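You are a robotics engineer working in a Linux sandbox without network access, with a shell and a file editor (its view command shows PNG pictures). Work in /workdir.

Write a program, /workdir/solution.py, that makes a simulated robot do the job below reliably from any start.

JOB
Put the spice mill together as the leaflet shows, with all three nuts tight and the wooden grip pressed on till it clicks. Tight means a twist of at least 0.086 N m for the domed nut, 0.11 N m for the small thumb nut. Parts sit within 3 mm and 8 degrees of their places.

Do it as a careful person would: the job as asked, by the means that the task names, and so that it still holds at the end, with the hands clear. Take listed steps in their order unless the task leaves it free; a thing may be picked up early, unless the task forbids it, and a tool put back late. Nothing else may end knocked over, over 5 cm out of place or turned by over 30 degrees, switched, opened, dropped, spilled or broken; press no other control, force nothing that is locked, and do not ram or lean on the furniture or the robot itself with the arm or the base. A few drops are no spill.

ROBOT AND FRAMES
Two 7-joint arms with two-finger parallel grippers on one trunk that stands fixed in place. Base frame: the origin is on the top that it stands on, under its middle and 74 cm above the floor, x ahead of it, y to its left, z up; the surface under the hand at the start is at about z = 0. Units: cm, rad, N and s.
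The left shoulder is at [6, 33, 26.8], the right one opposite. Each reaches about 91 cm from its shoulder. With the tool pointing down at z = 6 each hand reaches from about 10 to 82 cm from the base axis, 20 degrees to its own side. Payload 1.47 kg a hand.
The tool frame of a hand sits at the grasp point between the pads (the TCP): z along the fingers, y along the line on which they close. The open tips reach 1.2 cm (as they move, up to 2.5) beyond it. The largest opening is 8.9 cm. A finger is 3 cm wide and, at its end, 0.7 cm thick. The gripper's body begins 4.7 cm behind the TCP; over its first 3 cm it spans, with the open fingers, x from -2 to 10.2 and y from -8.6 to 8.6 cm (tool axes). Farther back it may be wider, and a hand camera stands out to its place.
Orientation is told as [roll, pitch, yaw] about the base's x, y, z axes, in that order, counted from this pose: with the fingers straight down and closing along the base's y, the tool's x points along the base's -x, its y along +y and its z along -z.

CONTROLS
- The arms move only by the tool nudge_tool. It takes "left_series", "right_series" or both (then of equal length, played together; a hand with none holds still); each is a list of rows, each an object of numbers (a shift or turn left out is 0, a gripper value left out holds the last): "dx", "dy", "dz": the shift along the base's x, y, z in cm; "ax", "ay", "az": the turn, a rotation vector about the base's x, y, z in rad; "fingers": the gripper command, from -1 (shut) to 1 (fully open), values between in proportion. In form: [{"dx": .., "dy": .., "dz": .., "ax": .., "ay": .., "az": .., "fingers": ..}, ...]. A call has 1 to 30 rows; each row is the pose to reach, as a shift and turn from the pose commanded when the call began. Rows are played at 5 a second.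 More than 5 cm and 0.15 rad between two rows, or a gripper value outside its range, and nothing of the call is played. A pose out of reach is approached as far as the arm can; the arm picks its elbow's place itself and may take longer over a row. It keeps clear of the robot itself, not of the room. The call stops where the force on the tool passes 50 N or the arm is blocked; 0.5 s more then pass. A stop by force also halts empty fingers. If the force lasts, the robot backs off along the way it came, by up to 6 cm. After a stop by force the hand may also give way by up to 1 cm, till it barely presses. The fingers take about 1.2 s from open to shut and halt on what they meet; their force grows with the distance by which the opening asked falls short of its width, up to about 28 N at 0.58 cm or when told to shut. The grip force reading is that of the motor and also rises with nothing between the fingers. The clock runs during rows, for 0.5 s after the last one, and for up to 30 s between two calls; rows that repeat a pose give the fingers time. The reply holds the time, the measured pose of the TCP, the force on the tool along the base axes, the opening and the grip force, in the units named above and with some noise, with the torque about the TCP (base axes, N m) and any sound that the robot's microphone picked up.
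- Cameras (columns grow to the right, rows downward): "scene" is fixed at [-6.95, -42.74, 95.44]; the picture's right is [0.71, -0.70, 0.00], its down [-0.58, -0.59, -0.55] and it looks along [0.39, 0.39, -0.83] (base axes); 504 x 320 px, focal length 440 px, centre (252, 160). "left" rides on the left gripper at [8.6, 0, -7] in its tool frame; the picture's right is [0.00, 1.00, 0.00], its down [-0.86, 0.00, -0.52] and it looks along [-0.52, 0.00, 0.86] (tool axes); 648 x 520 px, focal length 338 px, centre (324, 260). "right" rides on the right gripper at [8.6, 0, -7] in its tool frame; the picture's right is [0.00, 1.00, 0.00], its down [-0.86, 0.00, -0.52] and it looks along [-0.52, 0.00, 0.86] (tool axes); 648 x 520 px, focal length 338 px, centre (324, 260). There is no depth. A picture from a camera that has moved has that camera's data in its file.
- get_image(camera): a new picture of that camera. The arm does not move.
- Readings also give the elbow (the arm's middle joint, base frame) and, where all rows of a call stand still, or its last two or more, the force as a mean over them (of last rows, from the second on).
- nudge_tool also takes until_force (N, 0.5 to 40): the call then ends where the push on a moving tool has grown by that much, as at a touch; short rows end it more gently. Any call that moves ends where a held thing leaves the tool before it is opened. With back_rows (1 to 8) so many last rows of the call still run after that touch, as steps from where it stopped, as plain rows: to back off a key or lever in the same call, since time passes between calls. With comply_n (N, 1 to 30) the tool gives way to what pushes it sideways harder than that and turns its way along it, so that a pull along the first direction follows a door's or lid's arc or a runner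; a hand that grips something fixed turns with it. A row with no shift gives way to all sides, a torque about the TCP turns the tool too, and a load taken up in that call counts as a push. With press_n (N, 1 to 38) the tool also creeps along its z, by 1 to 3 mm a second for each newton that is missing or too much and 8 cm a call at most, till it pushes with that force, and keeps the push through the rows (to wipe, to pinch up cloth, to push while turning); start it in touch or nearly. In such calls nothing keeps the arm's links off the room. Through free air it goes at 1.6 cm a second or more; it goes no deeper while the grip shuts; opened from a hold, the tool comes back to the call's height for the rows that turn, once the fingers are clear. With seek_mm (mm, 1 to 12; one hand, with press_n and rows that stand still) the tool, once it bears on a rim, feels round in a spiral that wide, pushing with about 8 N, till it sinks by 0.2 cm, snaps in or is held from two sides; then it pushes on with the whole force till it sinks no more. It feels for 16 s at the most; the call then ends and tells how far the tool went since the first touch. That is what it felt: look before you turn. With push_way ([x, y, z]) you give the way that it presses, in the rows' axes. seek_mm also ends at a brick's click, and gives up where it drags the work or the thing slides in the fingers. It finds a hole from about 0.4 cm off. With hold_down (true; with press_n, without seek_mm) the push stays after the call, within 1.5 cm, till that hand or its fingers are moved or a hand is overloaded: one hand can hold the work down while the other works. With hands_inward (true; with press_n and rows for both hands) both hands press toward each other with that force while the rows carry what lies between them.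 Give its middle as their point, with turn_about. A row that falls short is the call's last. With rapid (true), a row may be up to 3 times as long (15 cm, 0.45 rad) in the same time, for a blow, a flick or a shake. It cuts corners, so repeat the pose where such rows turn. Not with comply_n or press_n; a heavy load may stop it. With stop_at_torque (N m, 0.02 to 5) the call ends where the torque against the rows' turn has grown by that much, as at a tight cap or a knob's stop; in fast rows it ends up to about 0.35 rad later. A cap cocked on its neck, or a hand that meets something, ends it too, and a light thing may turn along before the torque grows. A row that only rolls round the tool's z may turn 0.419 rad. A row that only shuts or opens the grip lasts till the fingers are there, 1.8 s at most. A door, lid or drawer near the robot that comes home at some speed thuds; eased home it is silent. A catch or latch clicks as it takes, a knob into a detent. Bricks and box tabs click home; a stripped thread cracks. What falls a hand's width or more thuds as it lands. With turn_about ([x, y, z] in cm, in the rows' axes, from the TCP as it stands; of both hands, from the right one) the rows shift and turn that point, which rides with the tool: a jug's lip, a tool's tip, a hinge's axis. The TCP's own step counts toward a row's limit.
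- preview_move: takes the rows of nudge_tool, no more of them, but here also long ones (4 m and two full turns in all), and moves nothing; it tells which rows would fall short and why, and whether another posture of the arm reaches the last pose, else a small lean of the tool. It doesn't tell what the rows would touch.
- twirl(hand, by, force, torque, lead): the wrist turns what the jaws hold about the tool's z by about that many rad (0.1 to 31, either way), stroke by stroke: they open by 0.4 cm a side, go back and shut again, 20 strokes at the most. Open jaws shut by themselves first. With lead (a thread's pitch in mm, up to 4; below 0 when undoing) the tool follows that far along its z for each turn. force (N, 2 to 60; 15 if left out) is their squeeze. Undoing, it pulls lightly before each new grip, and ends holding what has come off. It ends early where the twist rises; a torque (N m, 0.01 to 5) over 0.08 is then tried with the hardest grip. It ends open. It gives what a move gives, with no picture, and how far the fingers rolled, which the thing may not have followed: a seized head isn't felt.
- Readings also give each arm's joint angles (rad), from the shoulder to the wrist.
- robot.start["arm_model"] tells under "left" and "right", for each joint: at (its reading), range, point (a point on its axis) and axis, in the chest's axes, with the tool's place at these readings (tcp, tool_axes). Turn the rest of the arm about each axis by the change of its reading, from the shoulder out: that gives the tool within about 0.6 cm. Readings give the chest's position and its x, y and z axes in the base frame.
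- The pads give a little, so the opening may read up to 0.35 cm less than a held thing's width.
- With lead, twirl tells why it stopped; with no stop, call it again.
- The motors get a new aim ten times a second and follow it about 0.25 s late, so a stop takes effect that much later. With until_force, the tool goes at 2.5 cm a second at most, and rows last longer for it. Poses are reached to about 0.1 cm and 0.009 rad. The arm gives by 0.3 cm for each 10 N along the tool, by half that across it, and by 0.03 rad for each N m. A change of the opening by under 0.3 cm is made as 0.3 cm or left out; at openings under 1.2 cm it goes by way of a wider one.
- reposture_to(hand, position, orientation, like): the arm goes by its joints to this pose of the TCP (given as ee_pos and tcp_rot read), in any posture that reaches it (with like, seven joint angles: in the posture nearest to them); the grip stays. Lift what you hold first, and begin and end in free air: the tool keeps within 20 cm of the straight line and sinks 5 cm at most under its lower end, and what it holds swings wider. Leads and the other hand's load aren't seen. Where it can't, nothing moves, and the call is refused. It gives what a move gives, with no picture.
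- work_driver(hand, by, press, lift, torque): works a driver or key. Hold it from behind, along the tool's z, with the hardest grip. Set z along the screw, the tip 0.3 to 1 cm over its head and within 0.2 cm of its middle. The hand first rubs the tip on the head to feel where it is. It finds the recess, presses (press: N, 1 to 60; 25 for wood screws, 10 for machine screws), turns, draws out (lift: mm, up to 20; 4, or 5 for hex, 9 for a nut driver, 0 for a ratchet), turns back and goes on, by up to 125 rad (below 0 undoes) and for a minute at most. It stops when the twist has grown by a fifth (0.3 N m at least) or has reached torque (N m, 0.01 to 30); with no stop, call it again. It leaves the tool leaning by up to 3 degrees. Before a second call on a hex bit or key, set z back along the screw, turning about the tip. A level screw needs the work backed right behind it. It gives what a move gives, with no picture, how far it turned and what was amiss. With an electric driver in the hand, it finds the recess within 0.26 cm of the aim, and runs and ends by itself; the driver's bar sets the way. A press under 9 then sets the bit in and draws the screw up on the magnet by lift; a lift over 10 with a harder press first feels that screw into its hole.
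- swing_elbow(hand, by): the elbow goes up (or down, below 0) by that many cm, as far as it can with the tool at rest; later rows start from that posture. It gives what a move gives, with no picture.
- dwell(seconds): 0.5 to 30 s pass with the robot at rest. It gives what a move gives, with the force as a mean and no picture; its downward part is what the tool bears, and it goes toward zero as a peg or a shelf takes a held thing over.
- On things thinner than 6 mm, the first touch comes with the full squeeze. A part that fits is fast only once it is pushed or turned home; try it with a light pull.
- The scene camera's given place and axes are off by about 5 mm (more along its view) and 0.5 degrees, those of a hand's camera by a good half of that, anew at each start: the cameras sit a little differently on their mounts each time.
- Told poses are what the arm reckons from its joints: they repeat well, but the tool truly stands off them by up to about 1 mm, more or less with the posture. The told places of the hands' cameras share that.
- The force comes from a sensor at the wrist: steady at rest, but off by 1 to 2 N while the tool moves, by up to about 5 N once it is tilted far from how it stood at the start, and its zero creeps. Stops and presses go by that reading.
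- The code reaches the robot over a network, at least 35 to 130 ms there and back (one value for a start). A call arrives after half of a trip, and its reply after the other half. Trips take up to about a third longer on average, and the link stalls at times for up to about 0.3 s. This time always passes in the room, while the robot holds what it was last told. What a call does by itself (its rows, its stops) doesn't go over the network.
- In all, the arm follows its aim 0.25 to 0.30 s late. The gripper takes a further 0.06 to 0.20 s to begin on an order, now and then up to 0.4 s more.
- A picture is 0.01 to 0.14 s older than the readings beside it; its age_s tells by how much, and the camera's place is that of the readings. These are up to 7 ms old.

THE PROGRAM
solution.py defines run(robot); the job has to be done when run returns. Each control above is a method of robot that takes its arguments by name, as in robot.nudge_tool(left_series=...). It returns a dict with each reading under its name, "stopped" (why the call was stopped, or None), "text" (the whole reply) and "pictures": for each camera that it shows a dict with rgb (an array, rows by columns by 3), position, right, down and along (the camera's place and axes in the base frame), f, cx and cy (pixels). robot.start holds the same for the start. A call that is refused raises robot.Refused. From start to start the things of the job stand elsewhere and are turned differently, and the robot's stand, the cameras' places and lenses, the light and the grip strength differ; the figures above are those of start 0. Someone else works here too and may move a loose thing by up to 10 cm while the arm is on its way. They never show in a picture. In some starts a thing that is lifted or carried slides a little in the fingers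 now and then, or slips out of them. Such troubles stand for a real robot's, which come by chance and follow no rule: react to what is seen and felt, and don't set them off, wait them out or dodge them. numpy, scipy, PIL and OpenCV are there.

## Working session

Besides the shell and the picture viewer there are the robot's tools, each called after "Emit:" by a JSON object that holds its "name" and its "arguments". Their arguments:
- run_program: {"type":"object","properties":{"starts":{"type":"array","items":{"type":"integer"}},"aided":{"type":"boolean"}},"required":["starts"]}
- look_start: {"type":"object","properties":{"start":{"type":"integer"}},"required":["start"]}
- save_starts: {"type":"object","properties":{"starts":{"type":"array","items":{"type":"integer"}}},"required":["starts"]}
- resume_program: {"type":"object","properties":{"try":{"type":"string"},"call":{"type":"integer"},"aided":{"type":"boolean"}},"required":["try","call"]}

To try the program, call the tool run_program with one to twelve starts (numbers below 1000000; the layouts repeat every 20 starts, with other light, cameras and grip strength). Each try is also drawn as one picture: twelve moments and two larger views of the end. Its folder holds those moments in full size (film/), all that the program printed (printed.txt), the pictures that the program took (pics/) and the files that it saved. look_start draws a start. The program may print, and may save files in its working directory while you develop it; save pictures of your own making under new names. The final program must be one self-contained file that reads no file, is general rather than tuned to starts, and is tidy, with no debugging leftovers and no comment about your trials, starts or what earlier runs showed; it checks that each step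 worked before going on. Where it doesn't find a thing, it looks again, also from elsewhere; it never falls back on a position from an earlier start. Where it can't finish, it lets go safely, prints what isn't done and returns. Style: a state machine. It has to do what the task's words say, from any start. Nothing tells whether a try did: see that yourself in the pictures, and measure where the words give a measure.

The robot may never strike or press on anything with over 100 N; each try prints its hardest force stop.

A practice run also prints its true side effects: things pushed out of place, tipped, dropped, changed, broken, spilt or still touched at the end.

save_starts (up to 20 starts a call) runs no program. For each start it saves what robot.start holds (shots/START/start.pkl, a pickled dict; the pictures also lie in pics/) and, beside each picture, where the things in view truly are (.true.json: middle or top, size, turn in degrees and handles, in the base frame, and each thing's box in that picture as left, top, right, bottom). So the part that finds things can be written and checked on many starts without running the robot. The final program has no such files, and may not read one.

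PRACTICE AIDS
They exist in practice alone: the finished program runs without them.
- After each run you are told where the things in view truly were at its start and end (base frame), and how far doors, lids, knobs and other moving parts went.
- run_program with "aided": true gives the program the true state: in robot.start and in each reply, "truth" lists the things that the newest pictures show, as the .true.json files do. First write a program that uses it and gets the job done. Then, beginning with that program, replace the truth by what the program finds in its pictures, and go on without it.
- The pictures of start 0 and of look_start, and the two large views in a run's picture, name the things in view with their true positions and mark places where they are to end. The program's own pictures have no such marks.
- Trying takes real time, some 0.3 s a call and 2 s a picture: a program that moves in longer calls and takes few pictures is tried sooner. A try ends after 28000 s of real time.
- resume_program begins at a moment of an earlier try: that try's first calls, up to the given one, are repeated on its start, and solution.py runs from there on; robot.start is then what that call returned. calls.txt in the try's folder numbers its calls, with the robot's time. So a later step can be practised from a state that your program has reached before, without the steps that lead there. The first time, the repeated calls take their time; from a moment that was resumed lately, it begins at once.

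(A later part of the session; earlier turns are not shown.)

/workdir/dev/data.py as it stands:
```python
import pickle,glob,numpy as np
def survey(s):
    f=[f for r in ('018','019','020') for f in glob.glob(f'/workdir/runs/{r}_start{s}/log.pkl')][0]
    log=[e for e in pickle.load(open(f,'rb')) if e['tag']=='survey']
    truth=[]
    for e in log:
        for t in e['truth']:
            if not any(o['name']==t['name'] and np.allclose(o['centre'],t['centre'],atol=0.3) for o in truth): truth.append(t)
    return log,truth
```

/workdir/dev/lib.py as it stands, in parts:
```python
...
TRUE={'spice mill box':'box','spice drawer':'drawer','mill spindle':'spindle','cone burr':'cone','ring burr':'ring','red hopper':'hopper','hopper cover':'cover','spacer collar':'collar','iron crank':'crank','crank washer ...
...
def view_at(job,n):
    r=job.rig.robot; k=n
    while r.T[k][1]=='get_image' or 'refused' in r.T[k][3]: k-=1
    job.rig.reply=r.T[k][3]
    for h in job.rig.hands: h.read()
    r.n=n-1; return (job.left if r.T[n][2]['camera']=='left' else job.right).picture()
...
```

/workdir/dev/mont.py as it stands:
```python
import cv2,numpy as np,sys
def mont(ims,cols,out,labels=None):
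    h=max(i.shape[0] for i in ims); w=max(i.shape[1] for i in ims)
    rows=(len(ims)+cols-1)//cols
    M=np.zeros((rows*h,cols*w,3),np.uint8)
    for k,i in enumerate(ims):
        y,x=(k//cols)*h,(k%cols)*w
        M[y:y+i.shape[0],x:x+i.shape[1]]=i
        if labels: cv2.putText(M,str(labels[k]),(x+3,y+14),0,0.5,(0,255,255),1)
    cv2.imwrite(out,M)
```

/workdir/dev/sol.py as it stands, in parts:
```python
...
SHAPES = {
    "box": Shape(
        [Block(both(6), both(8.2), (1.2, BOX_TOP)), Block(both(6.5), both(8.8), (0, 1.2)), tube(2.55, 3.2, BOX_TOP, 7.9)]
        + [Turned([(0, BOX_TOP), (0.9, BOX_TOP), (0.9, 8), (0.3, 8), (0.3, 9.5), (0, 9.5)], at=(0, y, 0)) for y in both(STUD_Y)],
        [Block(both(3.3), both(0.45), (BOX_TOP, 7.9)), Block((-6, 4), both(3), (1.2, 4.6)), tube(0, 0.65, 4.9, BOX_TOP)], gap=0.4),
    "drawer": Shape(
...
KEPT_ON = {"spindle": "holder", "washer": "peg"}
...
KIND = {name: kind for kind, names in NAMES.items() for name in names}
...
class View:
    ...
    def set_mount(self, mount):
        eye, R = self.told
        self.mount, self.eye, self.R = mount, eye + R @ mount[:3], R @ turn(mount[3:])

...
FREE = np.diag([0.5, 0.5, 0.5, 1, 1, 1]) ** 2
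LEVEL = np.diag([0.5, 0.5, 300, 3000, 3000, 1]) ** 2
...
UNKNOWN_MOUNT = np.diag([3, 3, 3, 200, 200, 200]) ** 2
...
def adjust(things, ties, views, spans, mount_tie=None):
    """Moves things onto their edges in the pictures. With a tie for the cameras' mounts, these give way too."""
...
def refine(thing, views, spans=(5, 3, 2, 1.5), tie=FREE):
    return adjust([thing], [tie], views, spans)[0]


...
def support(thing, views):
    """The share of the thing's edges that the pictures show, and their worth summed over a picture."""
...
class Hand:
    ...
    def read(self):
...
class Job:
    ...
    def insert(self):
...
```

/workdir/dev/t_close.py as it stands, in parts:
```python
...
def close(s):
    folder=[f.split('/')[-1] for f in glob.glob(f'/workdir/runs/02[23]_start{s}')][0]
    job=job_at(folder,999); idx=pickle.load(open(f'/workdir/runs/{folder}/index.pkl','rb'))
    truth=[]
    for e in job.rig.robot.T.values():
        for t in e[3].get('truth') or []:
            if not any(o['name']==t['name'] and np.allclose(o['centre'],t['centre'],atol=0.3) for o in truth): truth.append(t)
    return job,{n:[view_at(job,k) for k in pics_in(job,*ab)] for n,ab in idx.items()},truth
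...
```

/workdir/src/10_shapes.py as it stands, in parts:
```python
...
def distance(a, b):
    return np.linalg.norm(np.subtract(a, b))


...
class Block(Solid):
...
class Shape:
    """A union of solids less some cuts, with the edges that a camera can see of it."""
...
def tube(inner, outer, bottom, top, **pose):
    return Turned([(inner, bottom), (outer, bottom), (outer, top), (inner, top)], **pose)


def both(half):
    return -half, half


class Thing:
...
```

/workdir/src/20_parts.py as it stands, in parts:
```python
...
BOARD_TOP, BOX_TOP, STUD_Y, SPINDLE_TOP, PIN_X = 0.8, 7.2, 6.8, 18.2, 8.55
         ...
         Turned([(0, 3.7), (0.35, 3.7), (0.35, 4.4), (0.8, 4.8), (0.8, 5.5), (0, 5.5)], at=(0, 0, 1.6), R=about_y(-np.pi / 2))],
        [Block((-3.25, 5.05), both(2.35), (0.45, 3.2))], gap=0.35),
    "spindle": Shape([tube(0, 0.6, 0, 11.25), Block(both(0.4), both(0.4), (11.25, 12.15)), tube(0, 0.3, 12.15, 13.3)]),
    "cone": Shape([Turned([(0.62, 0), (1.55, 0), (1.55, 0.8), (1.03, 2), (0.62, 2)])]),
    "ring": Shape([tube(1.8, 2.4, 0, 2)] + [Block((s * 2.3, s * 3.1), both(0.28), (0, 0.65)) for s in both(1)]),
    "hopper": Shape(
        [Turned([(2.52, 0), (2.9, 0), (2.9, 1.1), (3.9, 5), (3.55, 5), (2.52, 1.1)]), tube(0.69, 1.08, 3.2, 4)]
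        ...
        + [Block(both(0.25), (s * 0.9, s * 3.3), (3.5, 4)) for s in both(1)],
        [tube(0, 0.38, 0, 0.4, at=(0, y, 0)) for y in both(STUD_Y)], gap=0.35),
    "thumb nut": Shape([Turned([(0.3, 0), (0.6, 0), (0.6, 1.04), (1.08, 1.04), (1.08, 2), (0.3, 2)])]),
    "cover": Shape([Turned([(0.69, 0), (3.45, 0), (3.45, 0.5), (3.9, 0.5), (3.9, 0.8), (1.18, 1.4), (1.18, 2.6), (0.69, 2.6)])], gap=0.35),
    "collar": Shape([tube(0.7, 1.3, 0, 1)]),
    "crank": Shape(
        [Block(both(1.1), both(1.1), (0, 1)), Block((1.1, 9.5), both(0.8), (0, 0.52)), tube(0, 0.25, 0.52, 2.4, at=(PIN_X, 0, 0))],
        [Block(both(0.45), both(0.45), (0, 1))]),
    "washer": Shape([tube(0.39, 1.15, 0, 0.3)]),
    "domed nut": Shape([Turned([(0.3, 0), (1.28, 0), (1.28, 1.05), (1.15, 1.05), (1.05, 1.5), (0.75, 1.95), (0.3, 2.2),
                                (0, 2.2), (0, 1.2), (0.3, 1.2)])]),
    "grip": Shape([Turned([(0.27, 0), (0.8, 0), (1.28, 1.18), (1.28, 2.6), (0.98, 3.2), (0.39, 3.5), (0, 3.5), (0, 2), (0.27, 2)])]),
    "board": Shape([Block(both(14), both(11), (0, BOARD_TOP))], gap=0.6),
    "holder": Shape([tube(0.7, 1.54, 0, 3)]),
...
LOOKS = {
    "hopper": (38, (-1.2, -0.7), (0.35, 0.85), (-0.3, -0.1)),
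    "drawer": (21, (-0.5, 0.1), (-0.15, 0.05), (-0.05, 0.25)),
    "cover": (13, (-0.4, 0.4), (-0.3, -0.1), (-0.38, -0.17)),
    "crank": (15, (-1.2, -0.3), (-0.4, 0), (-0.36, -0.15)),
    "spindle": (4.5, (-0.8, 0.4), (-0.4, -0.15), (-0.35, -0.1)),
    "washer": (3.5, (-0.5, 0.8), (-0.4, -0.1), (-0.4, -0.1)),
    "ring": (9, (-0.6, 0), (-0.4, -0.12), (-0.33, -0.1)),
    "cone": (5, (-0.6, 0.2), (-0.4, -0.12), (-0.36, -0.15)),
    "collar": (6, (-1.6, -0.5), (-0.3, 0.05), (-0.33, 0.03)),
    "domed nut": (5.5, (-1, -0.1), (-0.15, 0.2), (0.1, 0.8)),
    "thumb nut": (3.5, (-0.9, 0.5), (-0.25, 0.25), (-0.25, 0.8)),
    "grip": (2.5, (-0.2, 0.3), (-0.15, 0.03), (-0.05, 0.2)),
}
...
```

```bash
cd /workdir && cat src/debug.py dev/lib.py dev/build.py dev/t_dry.py dev/dry_all.sh dev/t_close.py dev/t_bench.py
```

```text
# ================================================================ development harness
import os, pickle, time, traceback

cv2.setNumThreads(1)
RESUME = None
STOP_AFTER = None
TRUE = {'spice mill box': 'box', 'spice drawer': 'drawer', 'mill spindle': 'spindle', 'cone burr': 'cone', 'ring burr': 'ring',
        'red hopper': 'hopper', 'hopper cover': 'cover', 'spacer collar': 'collar', 'iron crank': 'crank', 'crank washer': 'washer',
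        'small thumb nut': 'thumb nut', 'domed nut': 'domed nut', 'wooden crank grip': 'grip'}
SHAPE_NAME = {id(shape): name for name, shape in SHAPES.items()}


def pack(t):
    return SHAPE_NAME.get(id(t.shape)) or t.shape.solids[0].hi, t.R, t.t


def unpack(p):
    shape = SHAPES[p[0]] if isinstance(p[0], str) else Shape([Block(both(p[0][0]), both(p[0][1]), (0, p[0][2]))], gap=5)
    return Thing(shape, p[1], p[2])


def snapshot(job):
    b = job.bench
    return dict(things={n: pack(t) for n, t in b.things.items()}, boards=[pack(t) for t in b.boards], fitted=list(b.fitted),
                woods=b.woods, mistaken=[pack(t) for t in b.mistaken], mounts=[h.mount for h in job.rig.hands],
                reply={k: v for k, v in job.rig.reply.items() if k != 'pictures'})


def restore(job, s):
    b = job.bench
    b.things.clear()
    b.things.update({n: unpack(p) for n, p in s['things'].items()})
    b.boards, b.fitted, b.woods, b.mistaken = [unpack(p) for p in s['boards']], list(s['fitted']), s['woods'], [unpack(p) for p in s['mistaken']]
    job.rig.reply = s['reply']
    for h, m in zip(job.rig.hands, s['mounts']):
        h.mount = m
        h.read()


class Recorder:
    def __init__(self, robot, n=0, start=None):
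        self.robot, self.n, self.Refused, self.truth, self.clock = robot, n, robot.Refused, [], 0
        self.start = {**(start or {}), **robot.start}
        self.tape, self.log = open('tape.pkl', 'wb'), open('log.txt', 'w')
        self.keep('start', {}, self.start)

    def say(self, text):
        self.log.write(text + '\n')
        self.log.flush()

    def keep(self, control, arguments, reply):
        r = {k: v for k, v in reply.items() if k != 'pictures'}
        r['pictures'] = {s: {k: v for k, v in p.items() if k != 'rgb'} for s, p in reply.get('pictures', {}).items()}
        pickle.dump((self.n, control, arguments, r), self.tape)
        self.tape.flush()
        if control == 'get_image' and reply.get('truth'):
            self.truth = reply['truth']
        self.clock = reply.get('clock', self.clock)

    def __getattr__(self, control):
        def call(**a):
            self.n += 1
            try:
                r = getattr(self.robot, control)(**a)
            except self.robot.Refused as e:
                self.keep(control, a, {'refused': str(e)})
                self.say(f'    {self.n} {control} REFUSED {e}')
                raise
            self.keep(control, a, r)
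            if control == 'get_image':
                self.say(f"    {self.n} pic {a['camera']}")
            else:
                s = a.get('hand') or ('left' if 'left_series' in a else 'right')
                rows = a.get(s + '_series', [])
                o = ' '.join(f'{k}={v:.2g}' for k, v in a.items() if isinstance(v, (int, float)))
                f = lambda k, n=2: ','.join(f'{x:.{n}f}' for x in r[f'{s}_{k}'])
                self.say(f"    {self.n} {s[0]} {len(rows) or control} {o} p {f('ee_pos')} r {f('tcp_rot')} w {r[s + '_grip_width']:.2f} F {f('ft_force', 1)} Tz {r[s + '_ft_torque'][2]:.3f}"
                         + (f" STOP {r['stopped'][:60]}" if r['stopped'] else '') + (f" HEARD {r['heard']}" if r.get('heard') else ''))
            return r
        return call


def compare(job, truth, name):
    thing = job.things.get(name)
    found = [t for t in truth if TRUE.get(t['name']) == KIND.get(name, name)]
    if thing is None:
        return f'{name}: unknown'
    text = f"{name} at {np.round(thing.middle, 2)} tilt {np.degrees(tilt(thing.R)):.0f} yaw {np.degrees(heading(thing.R)):.0f}"
    if found:
        t = min(found, key=lambda t: distance(t['centre'], thing.middle))
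        text += f" | err {np.round(thing.middle - t['centre'], 2)} tilt {t['tilt']} yaw {t['yaw'] + 90:.0f}"
    return text


def instrument(job, rec):
    def wrapped(f, name):
        def g():
            if name == 'NEXT_PART':
                pickle.dump(snapshot(job), open(f'snap_{rec.n}.pkl', 'wb'))
                if STOP_AFTER in job.bench.fitted:
                    return State.FINISH
            t0, result = time.process_time(), 'TROUBLE'
            rec.say(f"[{rec.n} {rec.clock:.0f}s] {name} {job.step.name if job.step else ''}")
            try:
                result = f()
                return result
            except Trouble as e:
                result = f'TROUBLE {e}'
                raise
            finally:
                text = f"  => {getattr(result, 'name', result)} cpu {time.process_time() - t0:.1f}"
                if name == 'CHOOSE' and job.plan:
                    p = job.plan
                    text += f" {p.hand.side} seat {p.to_seat} cost {p.cost:.1f} x {p.pinch.band.x} lean {p.pinch.lean:.2f} aside {p.pinch.aside} depth {p.pinch.depth} open {p.opening:.1f} drop {p.goal.drop:.2f}"
                elif name == 'SURVEY':
                    text += ''.join('\n     ' + compare(job, rec.truth, n) for n in ('box', *KIND))
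                elif name != 'NEXT_PART':
                    text += ' ' + compare(job, rec.truth, job.step.name if job.step else 'box')
                rec.say(text)
        return g
    for state in State:
        if state is not State.FINISH:
            setattr(job, state.name.lower(), wrapped(getattr(job, state.name.lower()), state.name))


def run(robot):
    if RESUME:
        folder, n = RESUME
        rec = Recorder(robot, n, pickle.load(open('/workdir/shots/0/start.pkl', 'rb')))
    else:
        rec = Recorder(robot)
    job = Job(rec)
    instrument(job, rec)
    try:
        if RESUME:
            restore(job, pickle.load(open(f'/workdir/runs/{folder}/snap_{n}.pkl', 'rb')))
        job.run(State.NEXT_PART if RESUME else State.SURVEY)
    except Exception:
        rec.say(traceback.format_exc())
        print(traceback.format_exc()[-600:])
import sys,time,pickle,json,glob; sys.path.insert(0,'/workdir/dev')
import build
exec(compile(build.source(),'/workdir/dev/sol.py','exec')); open('/workdir/dev/sol.py','w').write(build.source())
from data import survey as survey_data
from mont import mont
np.set_printoptions(precision=2,suppress=True,linewidth=200)
cv2.setNumThreads(1)
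TRUE={'spice mill box':'box','spice drawer':'drawer','mill spindle':'spindle','cone burr':'cone','ring burr':'ring','red hopper':'hopper','hopper cover':'cover','spacer collar':'collar','iron crank':'crank','crank washer':'washer','small thumb nut':'thumb nut','domed nut':'domed nut','wooden crank grip':'grip','spice mill leaflet':'leaflet','burr board':'board','crank board':'board'}
def overlay(view,things,size=360,margin=1.25,dots=True,focus=None):
    if not isinstance(things,list): things=[things]
    uv=view.project(focus if isinstance(focus,np.ndarray) else (focus or things[0]).skin)
    c=(uv.min(0)+uv.max(0))/2; s=size/((uv.max(0)-uv.min(0)).max()*margin)
    M=np.array([[-s,0,size/2+s*c[0]],[0,-s,size/2+s*c[1]]])
    im=cv2.warpAffine(view.rgb,M,(size,size),flags=cv2.INTER_CUBIC)[:,:,::-1].copy()
    if dots:
        for th in things:
            P,uv,n,l,co=outline(th,view)
            for p,e in zip(uv@M[:,:2].T+M[:,2],co):
                cv2.circle(im,tuple(np.round(p*16).astype(int)),14,(0,255,0) if e else (255,0,255),-1,cv2.LINE_AA,4)
    return im
def loadpic(f):
    p=json.load(open(f[:-4]+'.json')); p['rgb']=cv2.imread(f)[:,:,::-1].copy(); return p
S0=pickle.load(open('/workdir/shots/0/start.pkl','rb'))
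CH={s:Chain(S0,s) for s in('left','right')}
def screens(l,side):
    out=[]
    for s in CH:
        R=from_angles(l[s+'_tcp_rot']); p=np.array(l[s+'_ee_pos']); w=l[s+'_grip_width']
        fb=finger_blocks(w); pb=palm_blocks(w); lb=CH[s].link_blocks(np.array(l[s+'_joint angles']))
        if s==side: out+=[Blocks(fb+pb[-4:],R,p,0.05),Blocks(lb[:2])]
        else: out+=[Blocks(fb+pb,R,p),Blocks(lb)]
    return out
def err(tr,kind,th):
    t=min((t for t in tr if TRUE.get(t['name'])==kind),key=lambda t:np.linalg.norm(np.array(t['centre'][:2])-th.middle[:2]))
    return np.linalg.norm(np.array(t['centre'])-th.middle),t['tilt']
def tape(folder):
    out=[]
    with open(f'/workdir/runs/{folder}/tape.pkl','rb') as f:
        while True:
            try: out.append(pickle.load(f))
            except EOFError: return out
_dbg=open('/workdir/src/debug.py').read(); exec(_dbg[:_dbg.index('class Recorder')].replace('TRUE = ','_T = ')); exec(_dbg[_dbg.index('def compare'):_dbg.index('def instrument')])
class Replay:
    """plays a try's replies back"""
    class Refused(Exception): pass
    def __init__(s,folder,n):
        s.folder=folder; s.T={e[0]:e for e in tape(folder)}; s.n=n; s.start=S0; s.truth=[]
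        fs=sorted(glob.glob(f'/workdir/runs/{folder}/pics/*.png'),key=lambda f:int(f.split('/')[-1].split('_')[0])); s.files=dict(zip([k for k in s.T if s.T[k][1]=='get_image'][::-1],fs[::-1]))
    def reply(s,n):
        r=dict(s.T[n][3])
        if s.T[n][1]=='get_image':
            side=s.T[n][2]['camera']; f=s.files[n]; assert side in f
            r['pictures']={side:{**r['pictures'][side],'rgb':cv2.imread(f)[:,:,::-1].copy()}}; s.truth=r.get('truth') or s.truth
        return r
    def __getattr__(s,ctl):
        def call(**a):
            s.n+=1
            if s.n not in s.T or s.T[s.n][1]!=ctl: raise EOFError(f'diverged at {s.n}')
            if 'refused' in s.T[s.n][3]: raise s.Refused(s.T[s.n][3]['refused'])
            return s.reply(s.n)
        return call
def job_at(folder,n):
    k=max(k for k in (int(f.split('_')[-1][:-4]) for f in glob.glob(f'/workdir/runs/{folder}/snap_*.pkl')) if k<=n)
    job=Job(Replay(folder,k)); restore(job,pickle.load(open(f'/workdir/runs/{folder}/snap_{k}.pkl','rb'))); return job
def view_at(job,n):
    r=job.rig.robot; k=n
    while r.T[k][1]=='get_image' or 'refused' in r.T[k][3]: k-=1
    job.rig.reply=r.T[k][3]
    for h in job.rig.hands: h.read()
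    r.n=n-1; return (job.left if r.T[n][2]['camera']=='left' else job.right).picture()
def pics_in(job,a,b): return [n for n in range(a,b+1) if job.rig.robot.T[n][1]=='get_image']
import glob,sys
def source(debug=None):
    s=''.join(open(f).read() for f in sorted(glob.glob('/workdir/src/[0-9]*.py')))
    for d in (debug.split(',') if debug else []): s+='\n\n'+open(f'/workdir/src/{d}.py').read()
    return s.rstrip('\n')+'\n'
if __name__=='__main__':
    s=source(sys.argv[1] if len(sys.argv)>1 else None)
    for a in sys.argv[2:]:
        k=a.split('=')[0]; assert f'\n{k} = None\n' in s; s=s.replace(f'\n{k} = None\n',f'\n{k} = {a.split("=",1)[1]}\n')
    compile(s,'s','exec'); open('/workdir/solution.py','w').write(s)
from lib import *
import lib
class Fake:
    class Refused(Exception): pass
    def __init__(s):
        s.start=S0; s.r={k:v for k,v in S0.items() if k!='pictures'}; s.n=0; s.strokes=0; s.pics=0
    def set(s,side,p,R,q):
        s.r.update({side+'_ee_pos':p,side+'_tcp_rot':to_angles(R),side+'_joint angles':q})
    def nudge_tool(s,left_series=None,right_series=None,**o):
        side='left' if left_series else 'right'; rows=left_series or right_series; s.n+=1
        assert len(rows)<=30,len(rows); s.last=(side,{k:round(v,2) for k,v in rows[-1].items()})
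        p0=np.array(s.r[side+'_ee_pos']); R0=from_angles(s.r[side+'_tcp_rot']); q=np.array(s.r[side+'_joint angles']); text=''; pl,Rl=p0,R0
        for row in rows:
            p=p0+[row['dx'],row['dy'],row['dz']]; R=turn([row['ax'],row['ay'],row['az']])@R0
            a=turn_vector(Rl.T@R); assert distance(p,pl)<=5 and (np.linalg.norm(a)<=0.15 or (np.hypot(*a[:2])<1e-3 and abs(a[2])<0.419)),(p-pl,a); pl,Rl=p,R
            q2=CH[side].inverse(p,R,q,0.0)
            if q2 is None: text='out of reach'; break
            q=q2; s.set(side,p,R,q)
            if 'fingers' in row:
                w=(row['fingers']+1)*4.45
                if w==0 and s.state in('GRASP','SCREW'): w=s.job.plan.pinch.band.width
                s.r[side+'_grip_width']=w
        s.r.update(text=text,stopped='torque' if 'stop_at_torque' in o else None,heard='snap'); s.r[side+'_ft_torque']=[0,0,.2]
        return dict(s.r)
    def reposture_to(s,hand,position,orientation,like):
        s.last=(hand,np.round(position,1),np.round(orientation,2),np.round(like,2)); s.n+=1; p=np.array(position); R=from_angles(orientation); q=CH[hand].inverse(p,R,np.array(like))
        if q is None: raise s.Refused('no posture')
        s.set(hand,p,R,q); s.r['stopped']=None; return dict(s.r)
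    def get_image(s,camera):
        s.pics+=1
        R=from_angles(s.r[camera+'_tcp_rot']); p=np.array(s.r[camera+'_ee_pos'])
        return {'pictures':{camera:dict(rgb=np.zeros((520,648,3),np.uint8),position=p+R@CAMERA_AT,right=R[:,1],down=R@[-.855,0,-.518],along=R@[-.518,0,.855],f=338,cx=324,cy=260)}}
lib.support=lambda t,v:(0.7,5); lib.best_of=lambda t,v:t[0]; lib.keyed=lambda k,t,v:t; lib.adjust=lambda t,*a:t
def locate(b,name,views):
    t=b.things[name]
    if KIND[name] in SAME_WAY_UP and t.R[2,2]<0: t=t.moved(R=turn(np.pi*t.R[:,0]))
    if KIND[name] in ROUND: t=Thing(t.shape,about_z(np.arctan2(t.R[1,2],t.R[0,2]))@about_y(tilt(t.R)),t.t)
    b.things[name]=t; return True
Bench.locate=locate
def bench(job,s):
    th,bo=pickle.load(open(f'/tmp/bench{s}.pkl','rb')); b=job.bench; tr=survey_data(s)[1]
    b.boards=[Thing(SHAPES['board'],*x) for x in bo]
    for n,(R,t) in th.items(): b.things[n]=Thing(Shape([Block(both(10),both(7),(0,7.5))],gap=5) if 'nap' in n else SHAPES[KIND.get(n,n)],R,t)
    if 'collar' not in th: b.things['collar']=Thing(SHAPES['collar'],about_z(-.7)@about_y(.49),[46.7,-53,.56])
    for n,k in KIND.items():
        t=b.things[n]; e,tt=err(tr,k,t)
        if k in KEPT_ON: b.things[n]=Thing(t.shape,np.eye(3),b.things[KEPT_ON[k]].t); continue
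        g=b.ground(n)
        if tt<3 or tt>177: b.things[n]=g.stand(t,np.pi*(tt>90))
        else:
            if k in ROUND: t=t.moved(R=about_z(np.arctan2(t.R[1,2],t.R[0,2]))@about_y(np.radians(tt))@t.R.T)
            b.things[n]=t
for s in map(int,sys.argv[1:]):
    r=Fake(); job=Job(r); r.job=job; bench(job,s); out=[]; T=Counter()
    for st in State:
        def wrapd(f,name):
            def g():
                r.state=name; t0=time.process_time()
                try: n=f()
                except Trouble as e:
                    import traceback; print(name,e,[f'{x.name}:{x.lineno}' for x in traceback.extract_tb(e.__traceback__)[1:]],[(h.p.round(1),h.q.round(2)) for h in job.rig.hands],r.last); raise SystemExit
                finally: T[name]+=time.process_time()-t0
                if name=='CHOOSE':
                    p=job.plan; R=p.pinch.pose(p.spin,job.part)[1]
                    out.append(f"{job.step.name[:5]}:{p.hand.side[0]}{'' if p.to_seat else '>DOWN'} {p.cost:.1f} l{p.pinch.lean:.1f}"+(f" o{p.opening-p.pinch.band.width:.1f}" if p.opening-p.pinch.band.width<1 else '')+(f" d{p.goal.drop:.1f}" if p.goal.drop else ''))
                if name=='CARRY' and job.hand.other.parked: out.append('NOHELPER')
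                return n
            return g
        if st is not State.FINISH: setattr(job,st.name.lower(),wrapd(getattr(job,st.name.lower()),st.name))
    print('---',s); job.run(State.SQUARE_BOX); print('; '.join(out)); print(r.n,r.pics,{k:round(v) for k,v in T.items() if v>1},flush=True)
export OMP_NUM_THREADS=1 OPENBLAS_NUM_THREADS=1
cd /workdir
echo "$@" | tr ' ' '\n' | xargs -P2 -I{} sh -c 'timeout 200 python dev/t_dry.py {} > /tmp/dry{}.txt 2>&1'
for s in "$@"; do tail -4 /tmp/dry$s.txt; done
from lib import *
def close(s):
    folder=[f.split('/')[-1] for f in glob.glob(f'/workdir/runs/02[23]_start{s}')][0]
    job=job_at(folder,999); idx=pickle.load(open(f'/workdir/runs/{folder}/index.pkl','rb'))
    truth=[]
    for e in job.rig.robot.T.values():
        for t in e[3].get('truth') or []:
            if not any(o['name']==t['name'] and np.allclose(o['centre'],t['centre'],atol=0.3) for o in truth): truth.append(t)
    return job,{n:[view_at(job,k) for k in pics_in(job,*ab)] for n,ab in idx.items()},truth
ALL=[0,1,2,3,4,5,7,*range(9,20)]
if __name__=='__main__':
  for s in map(int,sys.argv[1:]):
    job,V,tr=close(s); B=job.bench; out=[]
    for n,vs in V.items():
        if n=='box': continue
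        k=KIND[n]; g0=job.things[n]; ok=B.locate(n,vs); th=job.things.pop(n,None) or refine(g0,vs); g=B.ground(); e,tt=err(tr,k,th)
        print(s,n,int(ok),f'e {e:.2f} t {np.degrees(tilt(th.R)):.0f}/{tt} m {B.merit(k,th,vs,g):.2f} sup',np.round(support(th,vs),2),'col',shade(th,vs,B.woods),f'{B.off_colour(k,th,vs):.2f}',len(vs)); job.things[n]=th
    pickle.dump(({n:(t.R,t.t) for n,t in B.things.items()},[(t.R,t.t) for t in B.boards]),open(f'/tmp/bench{s}.pkl','wb'))
from lib import *
for s in map(int,sys.argv[1:]):
    log,tr=survey_data(s); b=Bench(); t0=time.process_time()
    vs=[View(e['pic'],e['side'],np.zeros(6),screens(e['last'],e['side']),b.things) for e in log]
    ok=b.find_fixtures(vs); t1=time.process_time()
    tb=[t for t in tr if t['name']=='spice mill box'][0]; tl=[t for t in tr if 'leaflet' in t['name']][0]
    print(s,ok,'box',round(err(tr,'box',b.box)[0],2),round(np.degrees(wrap(heading(b.box.R)-np.radians(tb['yaw']+90)))),'leaf',(b.things['leaflet'].t-tl['centre'])[:2],[(n,t.t[:2].round(0).tolist(),t.shape.solids[0].hi[:2].round(0).tolist()) for n,t in b.things.items() if 'nap' in n],[t['centre'] for t in tr if t['name'] not in TRUE],flush=True)
    b.find_parts(Relief(vs,*TABLE,0.25)); out=[]
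    for n,k in KIND.items():
        if n not in b.things: out.append(n+' MISSING'); continue
        e,tt=err(tr,k,b.things[n]); th=b.things.pop(n); m=b.merit(k,th,vs,b.ground()); b.things[n]=th
        out.append(f"{k[:5]} {m:.1f}"+(f" ERR{e:.1f}" if e>.6 else '')+(f" T{tt:.0f}/{np.degrees(tilt(th.R)):.0f}" if abs(tt-np.degrees(tilt(th.R)))>15 else ''))
    print('    ',round(t1-t0,1),round(time.process_time()-t1,1),'; '.join(out),flush=True)
    pickle.dump(({n:(t.R,t.t) for n,t in b.things.items()},[(t.R,t.t) for t in b.boards]),open(f'/tmp/bench{s}.pkl','wb'))
```

```bash
cd /workdir && cp -r src /tmp/src_backup_1320 && python - <<'EOF'
import re
p='src/20_parts.py'; s=open(p).read()
s=s.replace('[Block((-3.25, 5.05), both(2.35), (0.45, 3.2))], gap=0.35),','[Block((-3.25, 5.05), both(2.35), (0.45, 3.2))], gap=0.35, rounding=0.2),')
s=s.replace('(0, 0.65)) for s in both(1)]),\n    "hopper"','(0, 0.65)) for s in both(1)], rounding=0.08),\n    "hopper"')
s=s.replace('for y in both(STUD_Y)], gap=0.35),','for y in both(STUD_Y)], gap=0.35, rounding=0.12),')
s=s.replace('(1.08, 2), (0.3, 2)])]),','(1.08, 2), (0.3, 2)])], rounding=0.04),')
s=s.replace('"collar": Shape([tube(0.7, 1.3, 0, 1)]),','"collar": Shape([tube(0.7, 1.3, 0, 1)], rounding=0.1),')
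s=s.replace('[Block(both(0.45), both(0.45), (0, 1))]),','[Block(both(0.45), both(0.45), (0, 1))], rounding=0.1),')
s=s.replace('"washer": Shape([tube(0.39, 1.15, 0, 0.3)]),','"washer": Shape([tube(0.39, 1.15, 0, 0.3)], rounding=0.06),')
s=s.replace('(0, 2.2), (0, 1.2), (0.3, 1.2)])]),','(0, 2.2), (0, 1.2), (0.3, 1.2)])], rounding=0.08),')
s=s.replace('(0, BOARD_TOP))], gap=0.6),','(0, BOARD_TOP))], gap=0.6, rounding=0.05),')
s=s.replace('"hopper": (38, (-1.2, -0.7), (0.35, 0.85), (-0.3, -0.1)),','"hopper": (38, (-1.7, -0.7), (0.35, 1.05), (-0.3, -0.1)),')
s=s.replace('"cover": (13, (-0.4, 0.4),','"cover": (13, (-0.5, 0.4),')
s=s.replace('"crank": (15, (-1.2, -0.3),','"crank": (15, (-1.3, -0.3),')
s=s.replace('"ring": (9, (-0.6, 0),','"ring": (9, (-0.7, 0),')
s=s.replace('"cone": (5, (-0.6, 0.2),','"cone": (5, (-0.7, 0.2),')
s=s.replace('"collar": (6, (-1.6, -0.5),','"collar": (6, (-1.85, -0.5),')
s=s.replace('"domed nut": (5.5, (-1, -0.1), (-0.15, 0.2),','"domed nut": (5.5, (-1.1, -0.1), (-0.15, 0.2),')
s=s.replace('"thumb nut": (3.5, (-0.9, 0.5), (-0.25, 0.25),','"thumb nut": (3.5, (-1.3, 0.5), (-0.25, 0.3),')
s=s.replace('"grip": (2.5, (-0.2, 0.3), (-0.15, 0.03),','"grip": (2.5, (-0.45, 0.3), (-0.15, 0.1),')
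open(p,'w').write(s)
EOF
grep -n rounding src/20_parts.py | wc -l; cat dev/t_round.py dev/t_mount.py; cat src/gather.py
```

```text
9
from t_close import *
from collections import defaultdict
D=defaultdict(lambda:defaultdict(list))
for s in (0,2,3,4,9,13,14,17):
    job,V,tr=close(s); B=job.bench
    th,_=pickle.load(open(f'/tmp/bench{s}.pkl','rb'))
    for n in [*V,'board']:
        k=KIND.get(n,n)
        if n=='board': t=B.boards[0]; vs=V['hopper' if t.t[1]>B.box.t[1] else 'cover']
        elif n not in th: continue
        else: t=Thing(SHAPES[k],*th[n]); vs=V[n]
        for r in (0,.05,.1,.15,.2,.25,.3,.4):
            t.shape.rounding=r; f=refine(t,vs,(3,2,1.5),LEVEL if n in('box','board') else FREE); D[k][r].append(support(f,vs)[0])
        t.shape.rounding=0
for k,d in D.items(): print(k,np.round([100*np.mean(v) for v in d.values()],1))
from t_close import *
for s in map(int,sys.argv[1:]):
    job,V,tr=close(s); B=job.bench
    th,_=pickle.load(open(f'/tmp/bench{s}.pkl','rb'))
    def e(k,t):
        o=min((o for o in tr if TRUE.get(o['name'])==k),key=lambda o:distance(o['centre'],t.middle)); return t.middle-o['centre']
    names=[n for n in V if n not in('box','drawer','crank') and n in th]
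    things={n:Thing(SHAPES[KIND[n]],*th[n]) for n in names}; names=[n for n in names if np.linalg.norm(e(KIND[n],things[n]))<.8]
    line=f'{s} box {e("box",B.box)}'
    for side,h in zip(('left','right'),job.rig.hands):
        ns=[n for n in names if V[n][0].side==side]
        E=np.array([e(KIND[n],refine(things[n],V[n])) for n in ns])
        m=h.mount*[1,1,1,100,100,100]
        line+=f'\n   {side} f {V[ns[0]][0].f:.1f} mount {m} err {E.mean(0)} sd {E.std(0)}'
    print(line)
def run(robot):
    rec = Recorder(robot)
    job = Job(rec)
    job.visits[State.SURVEY] = 1
    job.survey()
    pickle.dump(snapshot(job), open(f'snap_{rec.n}.pkl', 'wb'))
    index = {}
    for name in ['box', *sorted(KIND, key=lambda n: -job.things[n].t[1] if n in job.things else 0)]:
        if name in job.things:
            try:
                part, first = job.things[name], rec.n
                span = 19 + part.shape.radius
                job.look(part.dots(30), part.shape, 3, (span, span + 5), (0.7, 0.5, 0.9))
                index[name] = first + 1, rec.n
            except Trouble as e:
                rec.say(f'{name} {e}')
    pickle.dump(index, open('index.pkl', 'wb'))
```

```bash
cd /workdir && export OMP_NUM_THREADS=1 OPENBLAS_NUM_THREADS=1; mkdir -p /tmp/bk && cp /tmp/bench*.pkl /tmp/bk/; time (python dev/t_mount.py 16 19 0 3)
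```

```text
16 box [-0.05 -0.07 -0.05]
   left f 337.6 mount [ 0.28 -0.14 -0.47 -0.07 -0.29 -0.17] err [ 0.   -0.06  0.11] sd [0.02 0.02 0.05]
   right f 337.6 mount [-0.39 -0.51  0.04 -1.36  1.36  0.19] err [ 0.02  0.26 -0.23] sd [0.14 0.08 0.05]
19 box [-0.06  0.17 -0.05]
   left f 337.6 mount [ 0.51 -0.04 -0.2   0.63 -0.93 -0.77] err [ 0.04 -0.    0.24] sd [0.12 0.04 0.03]
   right f 337.6 mount [ 0.28 -0.33 -0.09 -1.32 -0.6  -0.69] err [ 0.1   0.04 -0.32] sd [0.06 0.04 0.02]
0 box [ 0.02 -0.12 -0.05]
   left f 337.6 mount [ 0.07 -0.09 -0.14 -0.08  0.29  0.23] err [ 0.06 -0.12  0.09] sd [0.03 0.05 0.04]
   right f 337.6 mount [ 0.33  0.17  0.37 -0.36  0.02  0.38] err [ 0.01 -0.04 -0.04] sd [0.02 0.02 0.04]
3 box [ 0.03  0.02 -0.04]
   left f 337.6 mount [ 0.14 -0.   -0.34  0.46  0.58 -0.49] err [0.03 0.02 0.09] sd [0.06 0.02 0.06]
   right f 337.6 mount [-0.02 -0.01  0.14  0.11  0.16 -0.13] err [-0.05  0.05  0.08] sd [0.07 0.07 0.04]
real	0m3.581s
user	0m3.318s
sys	0m0.240s
```

```bash
cd /workdir && export OMP_NUM_THREADS=1 OPENBLAS_NUM_THREADS=1; cat > dev/t_mount2.py <<'EOF'
from t_close import *
def survey_views(job):
    r=job.rig.robot; ns=[n for n in r.T if r.T[n][1]=='get_image'][:12]
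    return [view_at(job,n) for n in ns]
def score(job,V,tr,th,mounts):
    def e(k,t):
        o=min((o for o in tr if TRUE.get(o['name'])==k),key=lambda o:distance(o['centre'],t.middle)); return t.middle-o['centre']
    names=[n for n in V if n not in('box','drawer','crank') and n in th]
    things={n:Thing(SHAPES[KIND[n]],*th[n]) for n in names}; names=[n for n in names if np.linalg.norm(e(KIND[n],things[n]))<.8]
    line=''
    for side in ('left','right'):
        ns=[n for n in names if V[n][0].side==side]
        for n in ns:
            for v in V[n]: v.set_mount(mounts[side])
        E=np.array([e(KIND[n],refine(things[n],V[n])) for n in ns])
        line+=f' | {side[0]} {mounts[side]*[1,1,1,100,100,100]} e {np.median(E,0)}'
    return line
if __name__=='__main__':
  for s in map(int,sys.argv[1:]):
    job,V,tr=close(s); B=job.bench; vs=survey_views(job)
    th,_=pickle.load(open(f'/tmp/bk/bench{s}.pkl','rb'))
    M=lambda:{v.side:v.mount for v in vs}
    print(s,score(job,V,tr,th,M()))
    names=[n for n in KIND if n in B.things and support(B.things[n],vs)[0]>0.5 and KIND[n] not in KEPT_ON]
    things=[B.box,*B.boards,*(B.things[n] for n in names)]; ties=[LEVEL]*3+[FREE]*len(names)
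    t0=time.time()
    for k in range(2):
        things=adjust(things,ties,vs,(4,3,2,2,1.5,1.5),UNKNOWN_MOUNT)
        print('  ',score(job,V,tr,th,M()),len(names),round(time.time()-t0,1))
EOF
python dev/t_mount2.py 16 19 0 3
```

```text
16  | l [ 0.28 -0.14 -0.47 -0.07 -0.29 -0.17] e [ 0.   -0.07  0.11] | r [-0.39 -0.51  0.04 -1.36  1.36  0.19] e [-0.04  0.27 -0.23]
    | l [ 0.3  -0.2  -0.43 -0.17 -0.35 -0.01] e [-0.02 -0.06  0.05] | r [-0.26 -0.6   0.04 -1.43  1.02  0.18] e [-0.01  0.2  -0.34] 11 1.1
    | l [ 0.26 -0.21 -0.45 -0.18 -0.24 -0.  ] e [-0.   -0.07  0.05] | r [ 0.23 -0.46 -0.04 -0.89 -0.12 -0.17] e [ 0.07  0.05 -0.29] 11 2.2
19  | l [ 0.51 -0.04 -0.2   0.63 -0.93 -0.77] e [0.08 0.02 0.24] | r [ 0.28 -0.33 -0.09 -1.32 -0.6  -0.69] e [ 0.09  0.05 -0.32]
    | l [ 0.36 -0.14 -0.18  0.44 -0.65 -0.45] e [0.04 0.02 0.13] | r [ 0.23 -0.34 -0.06 -1.33 -0.57 -0.46] e [ 0.08  0.07 -0.33] 11 1.1
    | l [ 0.35 -0.14 -0.18  0.42 -0.62 -0.44] e [0.03 0.02 0.13] | r [ 0.22 -0.35 -0.06 -1.35 -0.58 -0.44] e [ 0.08  0.07 -0.34] 11 2.1
0  | l [ 0.07 -0.09 -0.14 -0.08  0.29  0.23] e [ 0.06 -0.14  0.09] | r [ 0.33  0.17  0.37 -0.36  0.02  0.38] e [-0.   -0.05 -0.04]
    | l [ 0.09 -0.07 -0.11 -0.    0.22  0.23] e [ 0.06 -0.14  0.1 ] | r [ 0.33  0.23  0.44 -0.04  0.07  0.29] e [-0.   -0.06 -0.03] 11 1.1
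    | l [ 0.1  -0.08 -0.11 -0.03  0.2   0.25] e [ 0.06 -0.15  0.09] | r [0.32 0.24 0.45 0.02 0.1  0.28] e [-0.   -0.06 -0.03] 11 2.2
3  | l [ 0.14 -0.   -0.34  0.46  0.58 -0.49] e [0.03 0.01 0.09] | r [-0.02 -0.01  0.14  0.11  0.16 -0.13] e [-0.07  0.08  0.08]
    | l [ 0.15 -0.07 -0.3   0.31  0.53 -0.43] e [0.03 0.01 0.03] | r [ 0.06  0.06  0.19  0.4   0.03 -0.25] e [-0.01  0.04  0.08] 11 1.1
    | l [ 0.15 -0.08 -0.3   0.3   0.54 -0.43] e [0.03 0.01 0.03] | r [ 0.07  0.07  0.2   0.42  0.01 -0.25] e [-0.01  0.04  0.08] 11 2.2
```

```bash
cd /workdir && export OMP_NUM_THREADS=1 OPENBLAS_NUM_THREADS=1; cat > dev/t_mount3.py <<'EOF'
from t_mount2 import *
import lib
# f as a further unknown
for s in map(int,sys.argv[1:]):
    job,V,tr=close(s); B=job.bench; vs=survey_views(job)
    th,_=pickle.load(open(f'/tmp/bk/bench{s}.pkl','rb'))
    M=lambda:{v.side:v.mount for v in vs}
    allv=[v for n in V for v in V[n]]
    print(s,[ (v.side,v.f,v.centre) for v in (vs[0],vs[-1])])
    names=[n for n in KIND if n in B.things and support(B.things[n],vs)[0]>0.5 and KIND[n] not in KEPT_ON]
    base=[B.box,*B.boards,*(B.things[n] for n in names)]; ties=[LEVEL]*3+[FREE]*len(names)
    f0=vs[0].f; m0=M()
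    for k in (0.98,0.99,1,1.01,1.02):
        for v in vs+allv: v.f=f0*k; v.set_mount(m0[v.side])
        things=base
        for _ in range(3): things=adjust(things,ties,vs,(4,3,2,2,1.5,1.5),UNKNOWN_MOUNT)
        sup=[np.mean([support(t,[v for v in vs if v.side==sd])[0] for t in things[:3]]) for sd in('left','right')]
        print('  ',k,np.round(np.array(sup)*100,1),score(job,V,tr,th,M()))
EOF
python dev/t_mount3.py 16 19 0 3
```

```text
16 [('left', 337.6, array([323.5, 259.5])), ('right', 337.6, array([323.5, 259.5]))]
   0.98 [72.7 64.4]  | l [ 0.17 -0.22  0.22 -0.21  0.02 -0.03] e [-0.   -0.06  0.06] | r [ 0.07 -0.13  0.54  0.01  0.26 -0.21] e [ 0.05  0.11 -0.09]
   0.99 [73.3 62.3]  | l [ 0.19 -0.21 -0.1  -0.17 -0.04 -0.03] e [ 0.   -0.06  0.06] | r [ 0.08 -0.1   0.18  0.08  0.27 -0.18] e [ 0.04  0.1  -0.08]
   1 [73.3 61. ]  | l [ 0.21 -0.2  -0.45 -0.15 -0.11 -0.02] e [ 0.01 -0.07  0.06] | r [ 0.18 -0.12 -0.16  0.02  0.03 -0.18] e [ 0.06  0.07 -0.11]
   1.01 [79.2 57.7]  | l [ 0.27 -0.22 -0.8  -0.24 -0.28 -0.  ] e [ 0.01 -0.07  0.04] | r [-0.6  -0.51 -0.24 -1.35  1.79  0.24] e [-0.1   0.37 -0.26]
   1.02 [78.1 54.7]  | l [ 0.31 -0.24 -1.14 -0.3  -0.39  0.  ] e [ 0.01 -0.06  0.02] | r [-0.66 -0.46 -0.6  -1.24  1.92  0.35] e [-0.11  0.39 -0.22]
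19 [('left', 337.6, array([323.5, 259.5])), ('right', 337.6, array([323.5, 259.5]))]
   0.98 [66.6 69.5]  | l [ 0.27 -0.16  0.51  0.42 -0.43 -0.43] e [0.02 0.01 0.15] | r [ 0.21 -0.36  0.58 -1.35 -0.57 -0.45] e [ 0.09  0.08 -0.33]
   0.99 [70.  69.9]  | l [ 0.29 -0.15  0.19  0.43 -0.48 -0.42] e [0.02 0.01 0.14] | r [ 0.23 -0.37  0.27 -1.4  -0.63 -0.42] e [ 0.09  0.07 -0.32]
   1 [70.3 69.5]  | l [ 0.33 -0.15 -0.17  0.4  -0.58 -0.41] e [0.03 0.02 0.13] | r [ 0.21 -0.36 -0.06 -1.36 -0.54 -0.44] e [ 0.09  0.08 -0.34]
   1.01 [72.3 68.5]  | l [ 0.35 -0.17 -0.51  0.35 -0.64 -0.4 ] e [0.03 0.02 0.12] | r [ 0.16 -0.47 -0.35 -1.68 -0.41 -0.38] e [ 0.1   0.1  -0.41]
   1.02 [72.9 65.5]  | l [ 0.3  -0.24 -0.84  0.14 -0.57 -0.28] e [0.03 0.03 0.09] | r [ 0.1  -0.66 -0.65 -2.2  -0.3  -0.26] e [ 0.09  0.14 -0.5 ]
0 [('left', 337.6, array([323.5, 259.5])), ('right', 337.6, array([323.5, 259.5]))]
   0.98 [67.  75.3]  | l [ 0.05 -0.02  0.61  0.16  0.37  0.12] e [ 0.08 -0.15  0.15] | r [0.28 0.26 1.11 0.12 0.16 0.42] e [-0.01 -0.05  0.02]
   0.99 [65.5 76.6]  | l [ 0.08 -0.05  0.25  0.06  0.28  0.19] e [ 0.07 -0.15  0.13] | r [0.3  0.25 0.78 0.06 0.13 0.34] e [-0.01 -0.05 -0.01]
   1 [63.5 77.3]  | l [ 0.1  -0.08 -0.11 -0.04  0.18  0.25] e [ 0.06 -0.15  0.09] | r [0.31 0.25 0.45 0.03 0.12 0.28] e [-0.   -0.06 -0.02]
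   1.01 [62.  76.7]  | l [ 0.11 -0.13 -0.48 -0.18  0.15  0.28] e [ 0.05 -0.13  0.05] | r [ 0.31  0.23  0.11 -0.02  0.14  0.22] e [ 0.   -0.05 -0.06]
   1.02 [66.6 72.2]  | l [ 0.13 -0.18 -0.82 -0.32  0.08  0.23] e [ 0.05 -0.13  0.03] | r [0.25 0.27 0.01 0.16 0.29 0.34] e [-0.   -0.04 -0.03]
3 [('left', 337.6, array([323.5, 259.5])), ('right', 337.6, array([323.5, 259.5]))]
   0.98 [75.5 74.2]  | l [ 0.14 -0.11  0.36  0.22  0.59 -0.45] e [0.02 0.01 0.01] | r [ 0.1   0.07  0.86  0.5  -0.08 -0.16] e [-0.01  0.02  0.08]
   0.99 [77.1 74.5]  | l [ 0.14 -0.08  0.04  0.32  0.57 -0.45] e [0.02 0.01 0.03] | r [ 0.1   0.08  0.53  0.48 -0.06 -0.21] e [-0.    0.02  0.08]
   1 [78.6 73.5]  | l [ 0.15 -0.07 -0.3   0.31  0.54 -0.43] e [0.03 0.01 0.03] | r [ 0.07  0.06  0.2   0.41  0.01 -0.25] e [-0.01  0.04  0.08]
   1.01 [79.2 72.2]  | l [ 0.16 -0.11 -0.64  0.21  0.48 -0.38] e [0.04 0.02 0.01] | r [ 0.03  0.04 -0.14  0.32  0.1  -0.28] e [-0.03  0.05  0.05]
   1.02 [79.1 70.3]  | l [ 0.19 -0.17 -0.97  0.04  0.37 -0.34] e [ 0.05  0.03 -0.03] | r [ 0.02  0.01 -0.49  0.2   0.13 -0.3 ] e [-0.03  0.05  0.02]
```

```bash
cd /workdir && export OMP_NUM_THREADS=1 OPENBLAS_NUM_THREADS=1; cat > /tmp/a.py <<'EOF'
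import sys; sys.path.insert(0,'/workdir/dev')
from t_mount2 import *
ims=[]
for s in (19,3):
    job,V,tr=close(s); vs=survey_views(job)
    allv=[v for n in V for v in V[n]]+vs
    for side in('left','right'):
        st=np.array([v.rgb for v in allv if v.side==side]); ims.append(np.median(st,0).astype(np.uint8)[200:,:,::-1])
        print([round(e[3][side+'_grip_width'],2) for e in list(job.rig.robot.T.values())[20:40] if side+'_grip_width' in e[3]][-1])
cv2.imwrite('m1.png',np.vstack([np.hstack(ims[:2]),np.hstack(ims[2:])]))
EOF
python /tmp/a.py
```

```text
0.56
0.52
0.43
0.56
```

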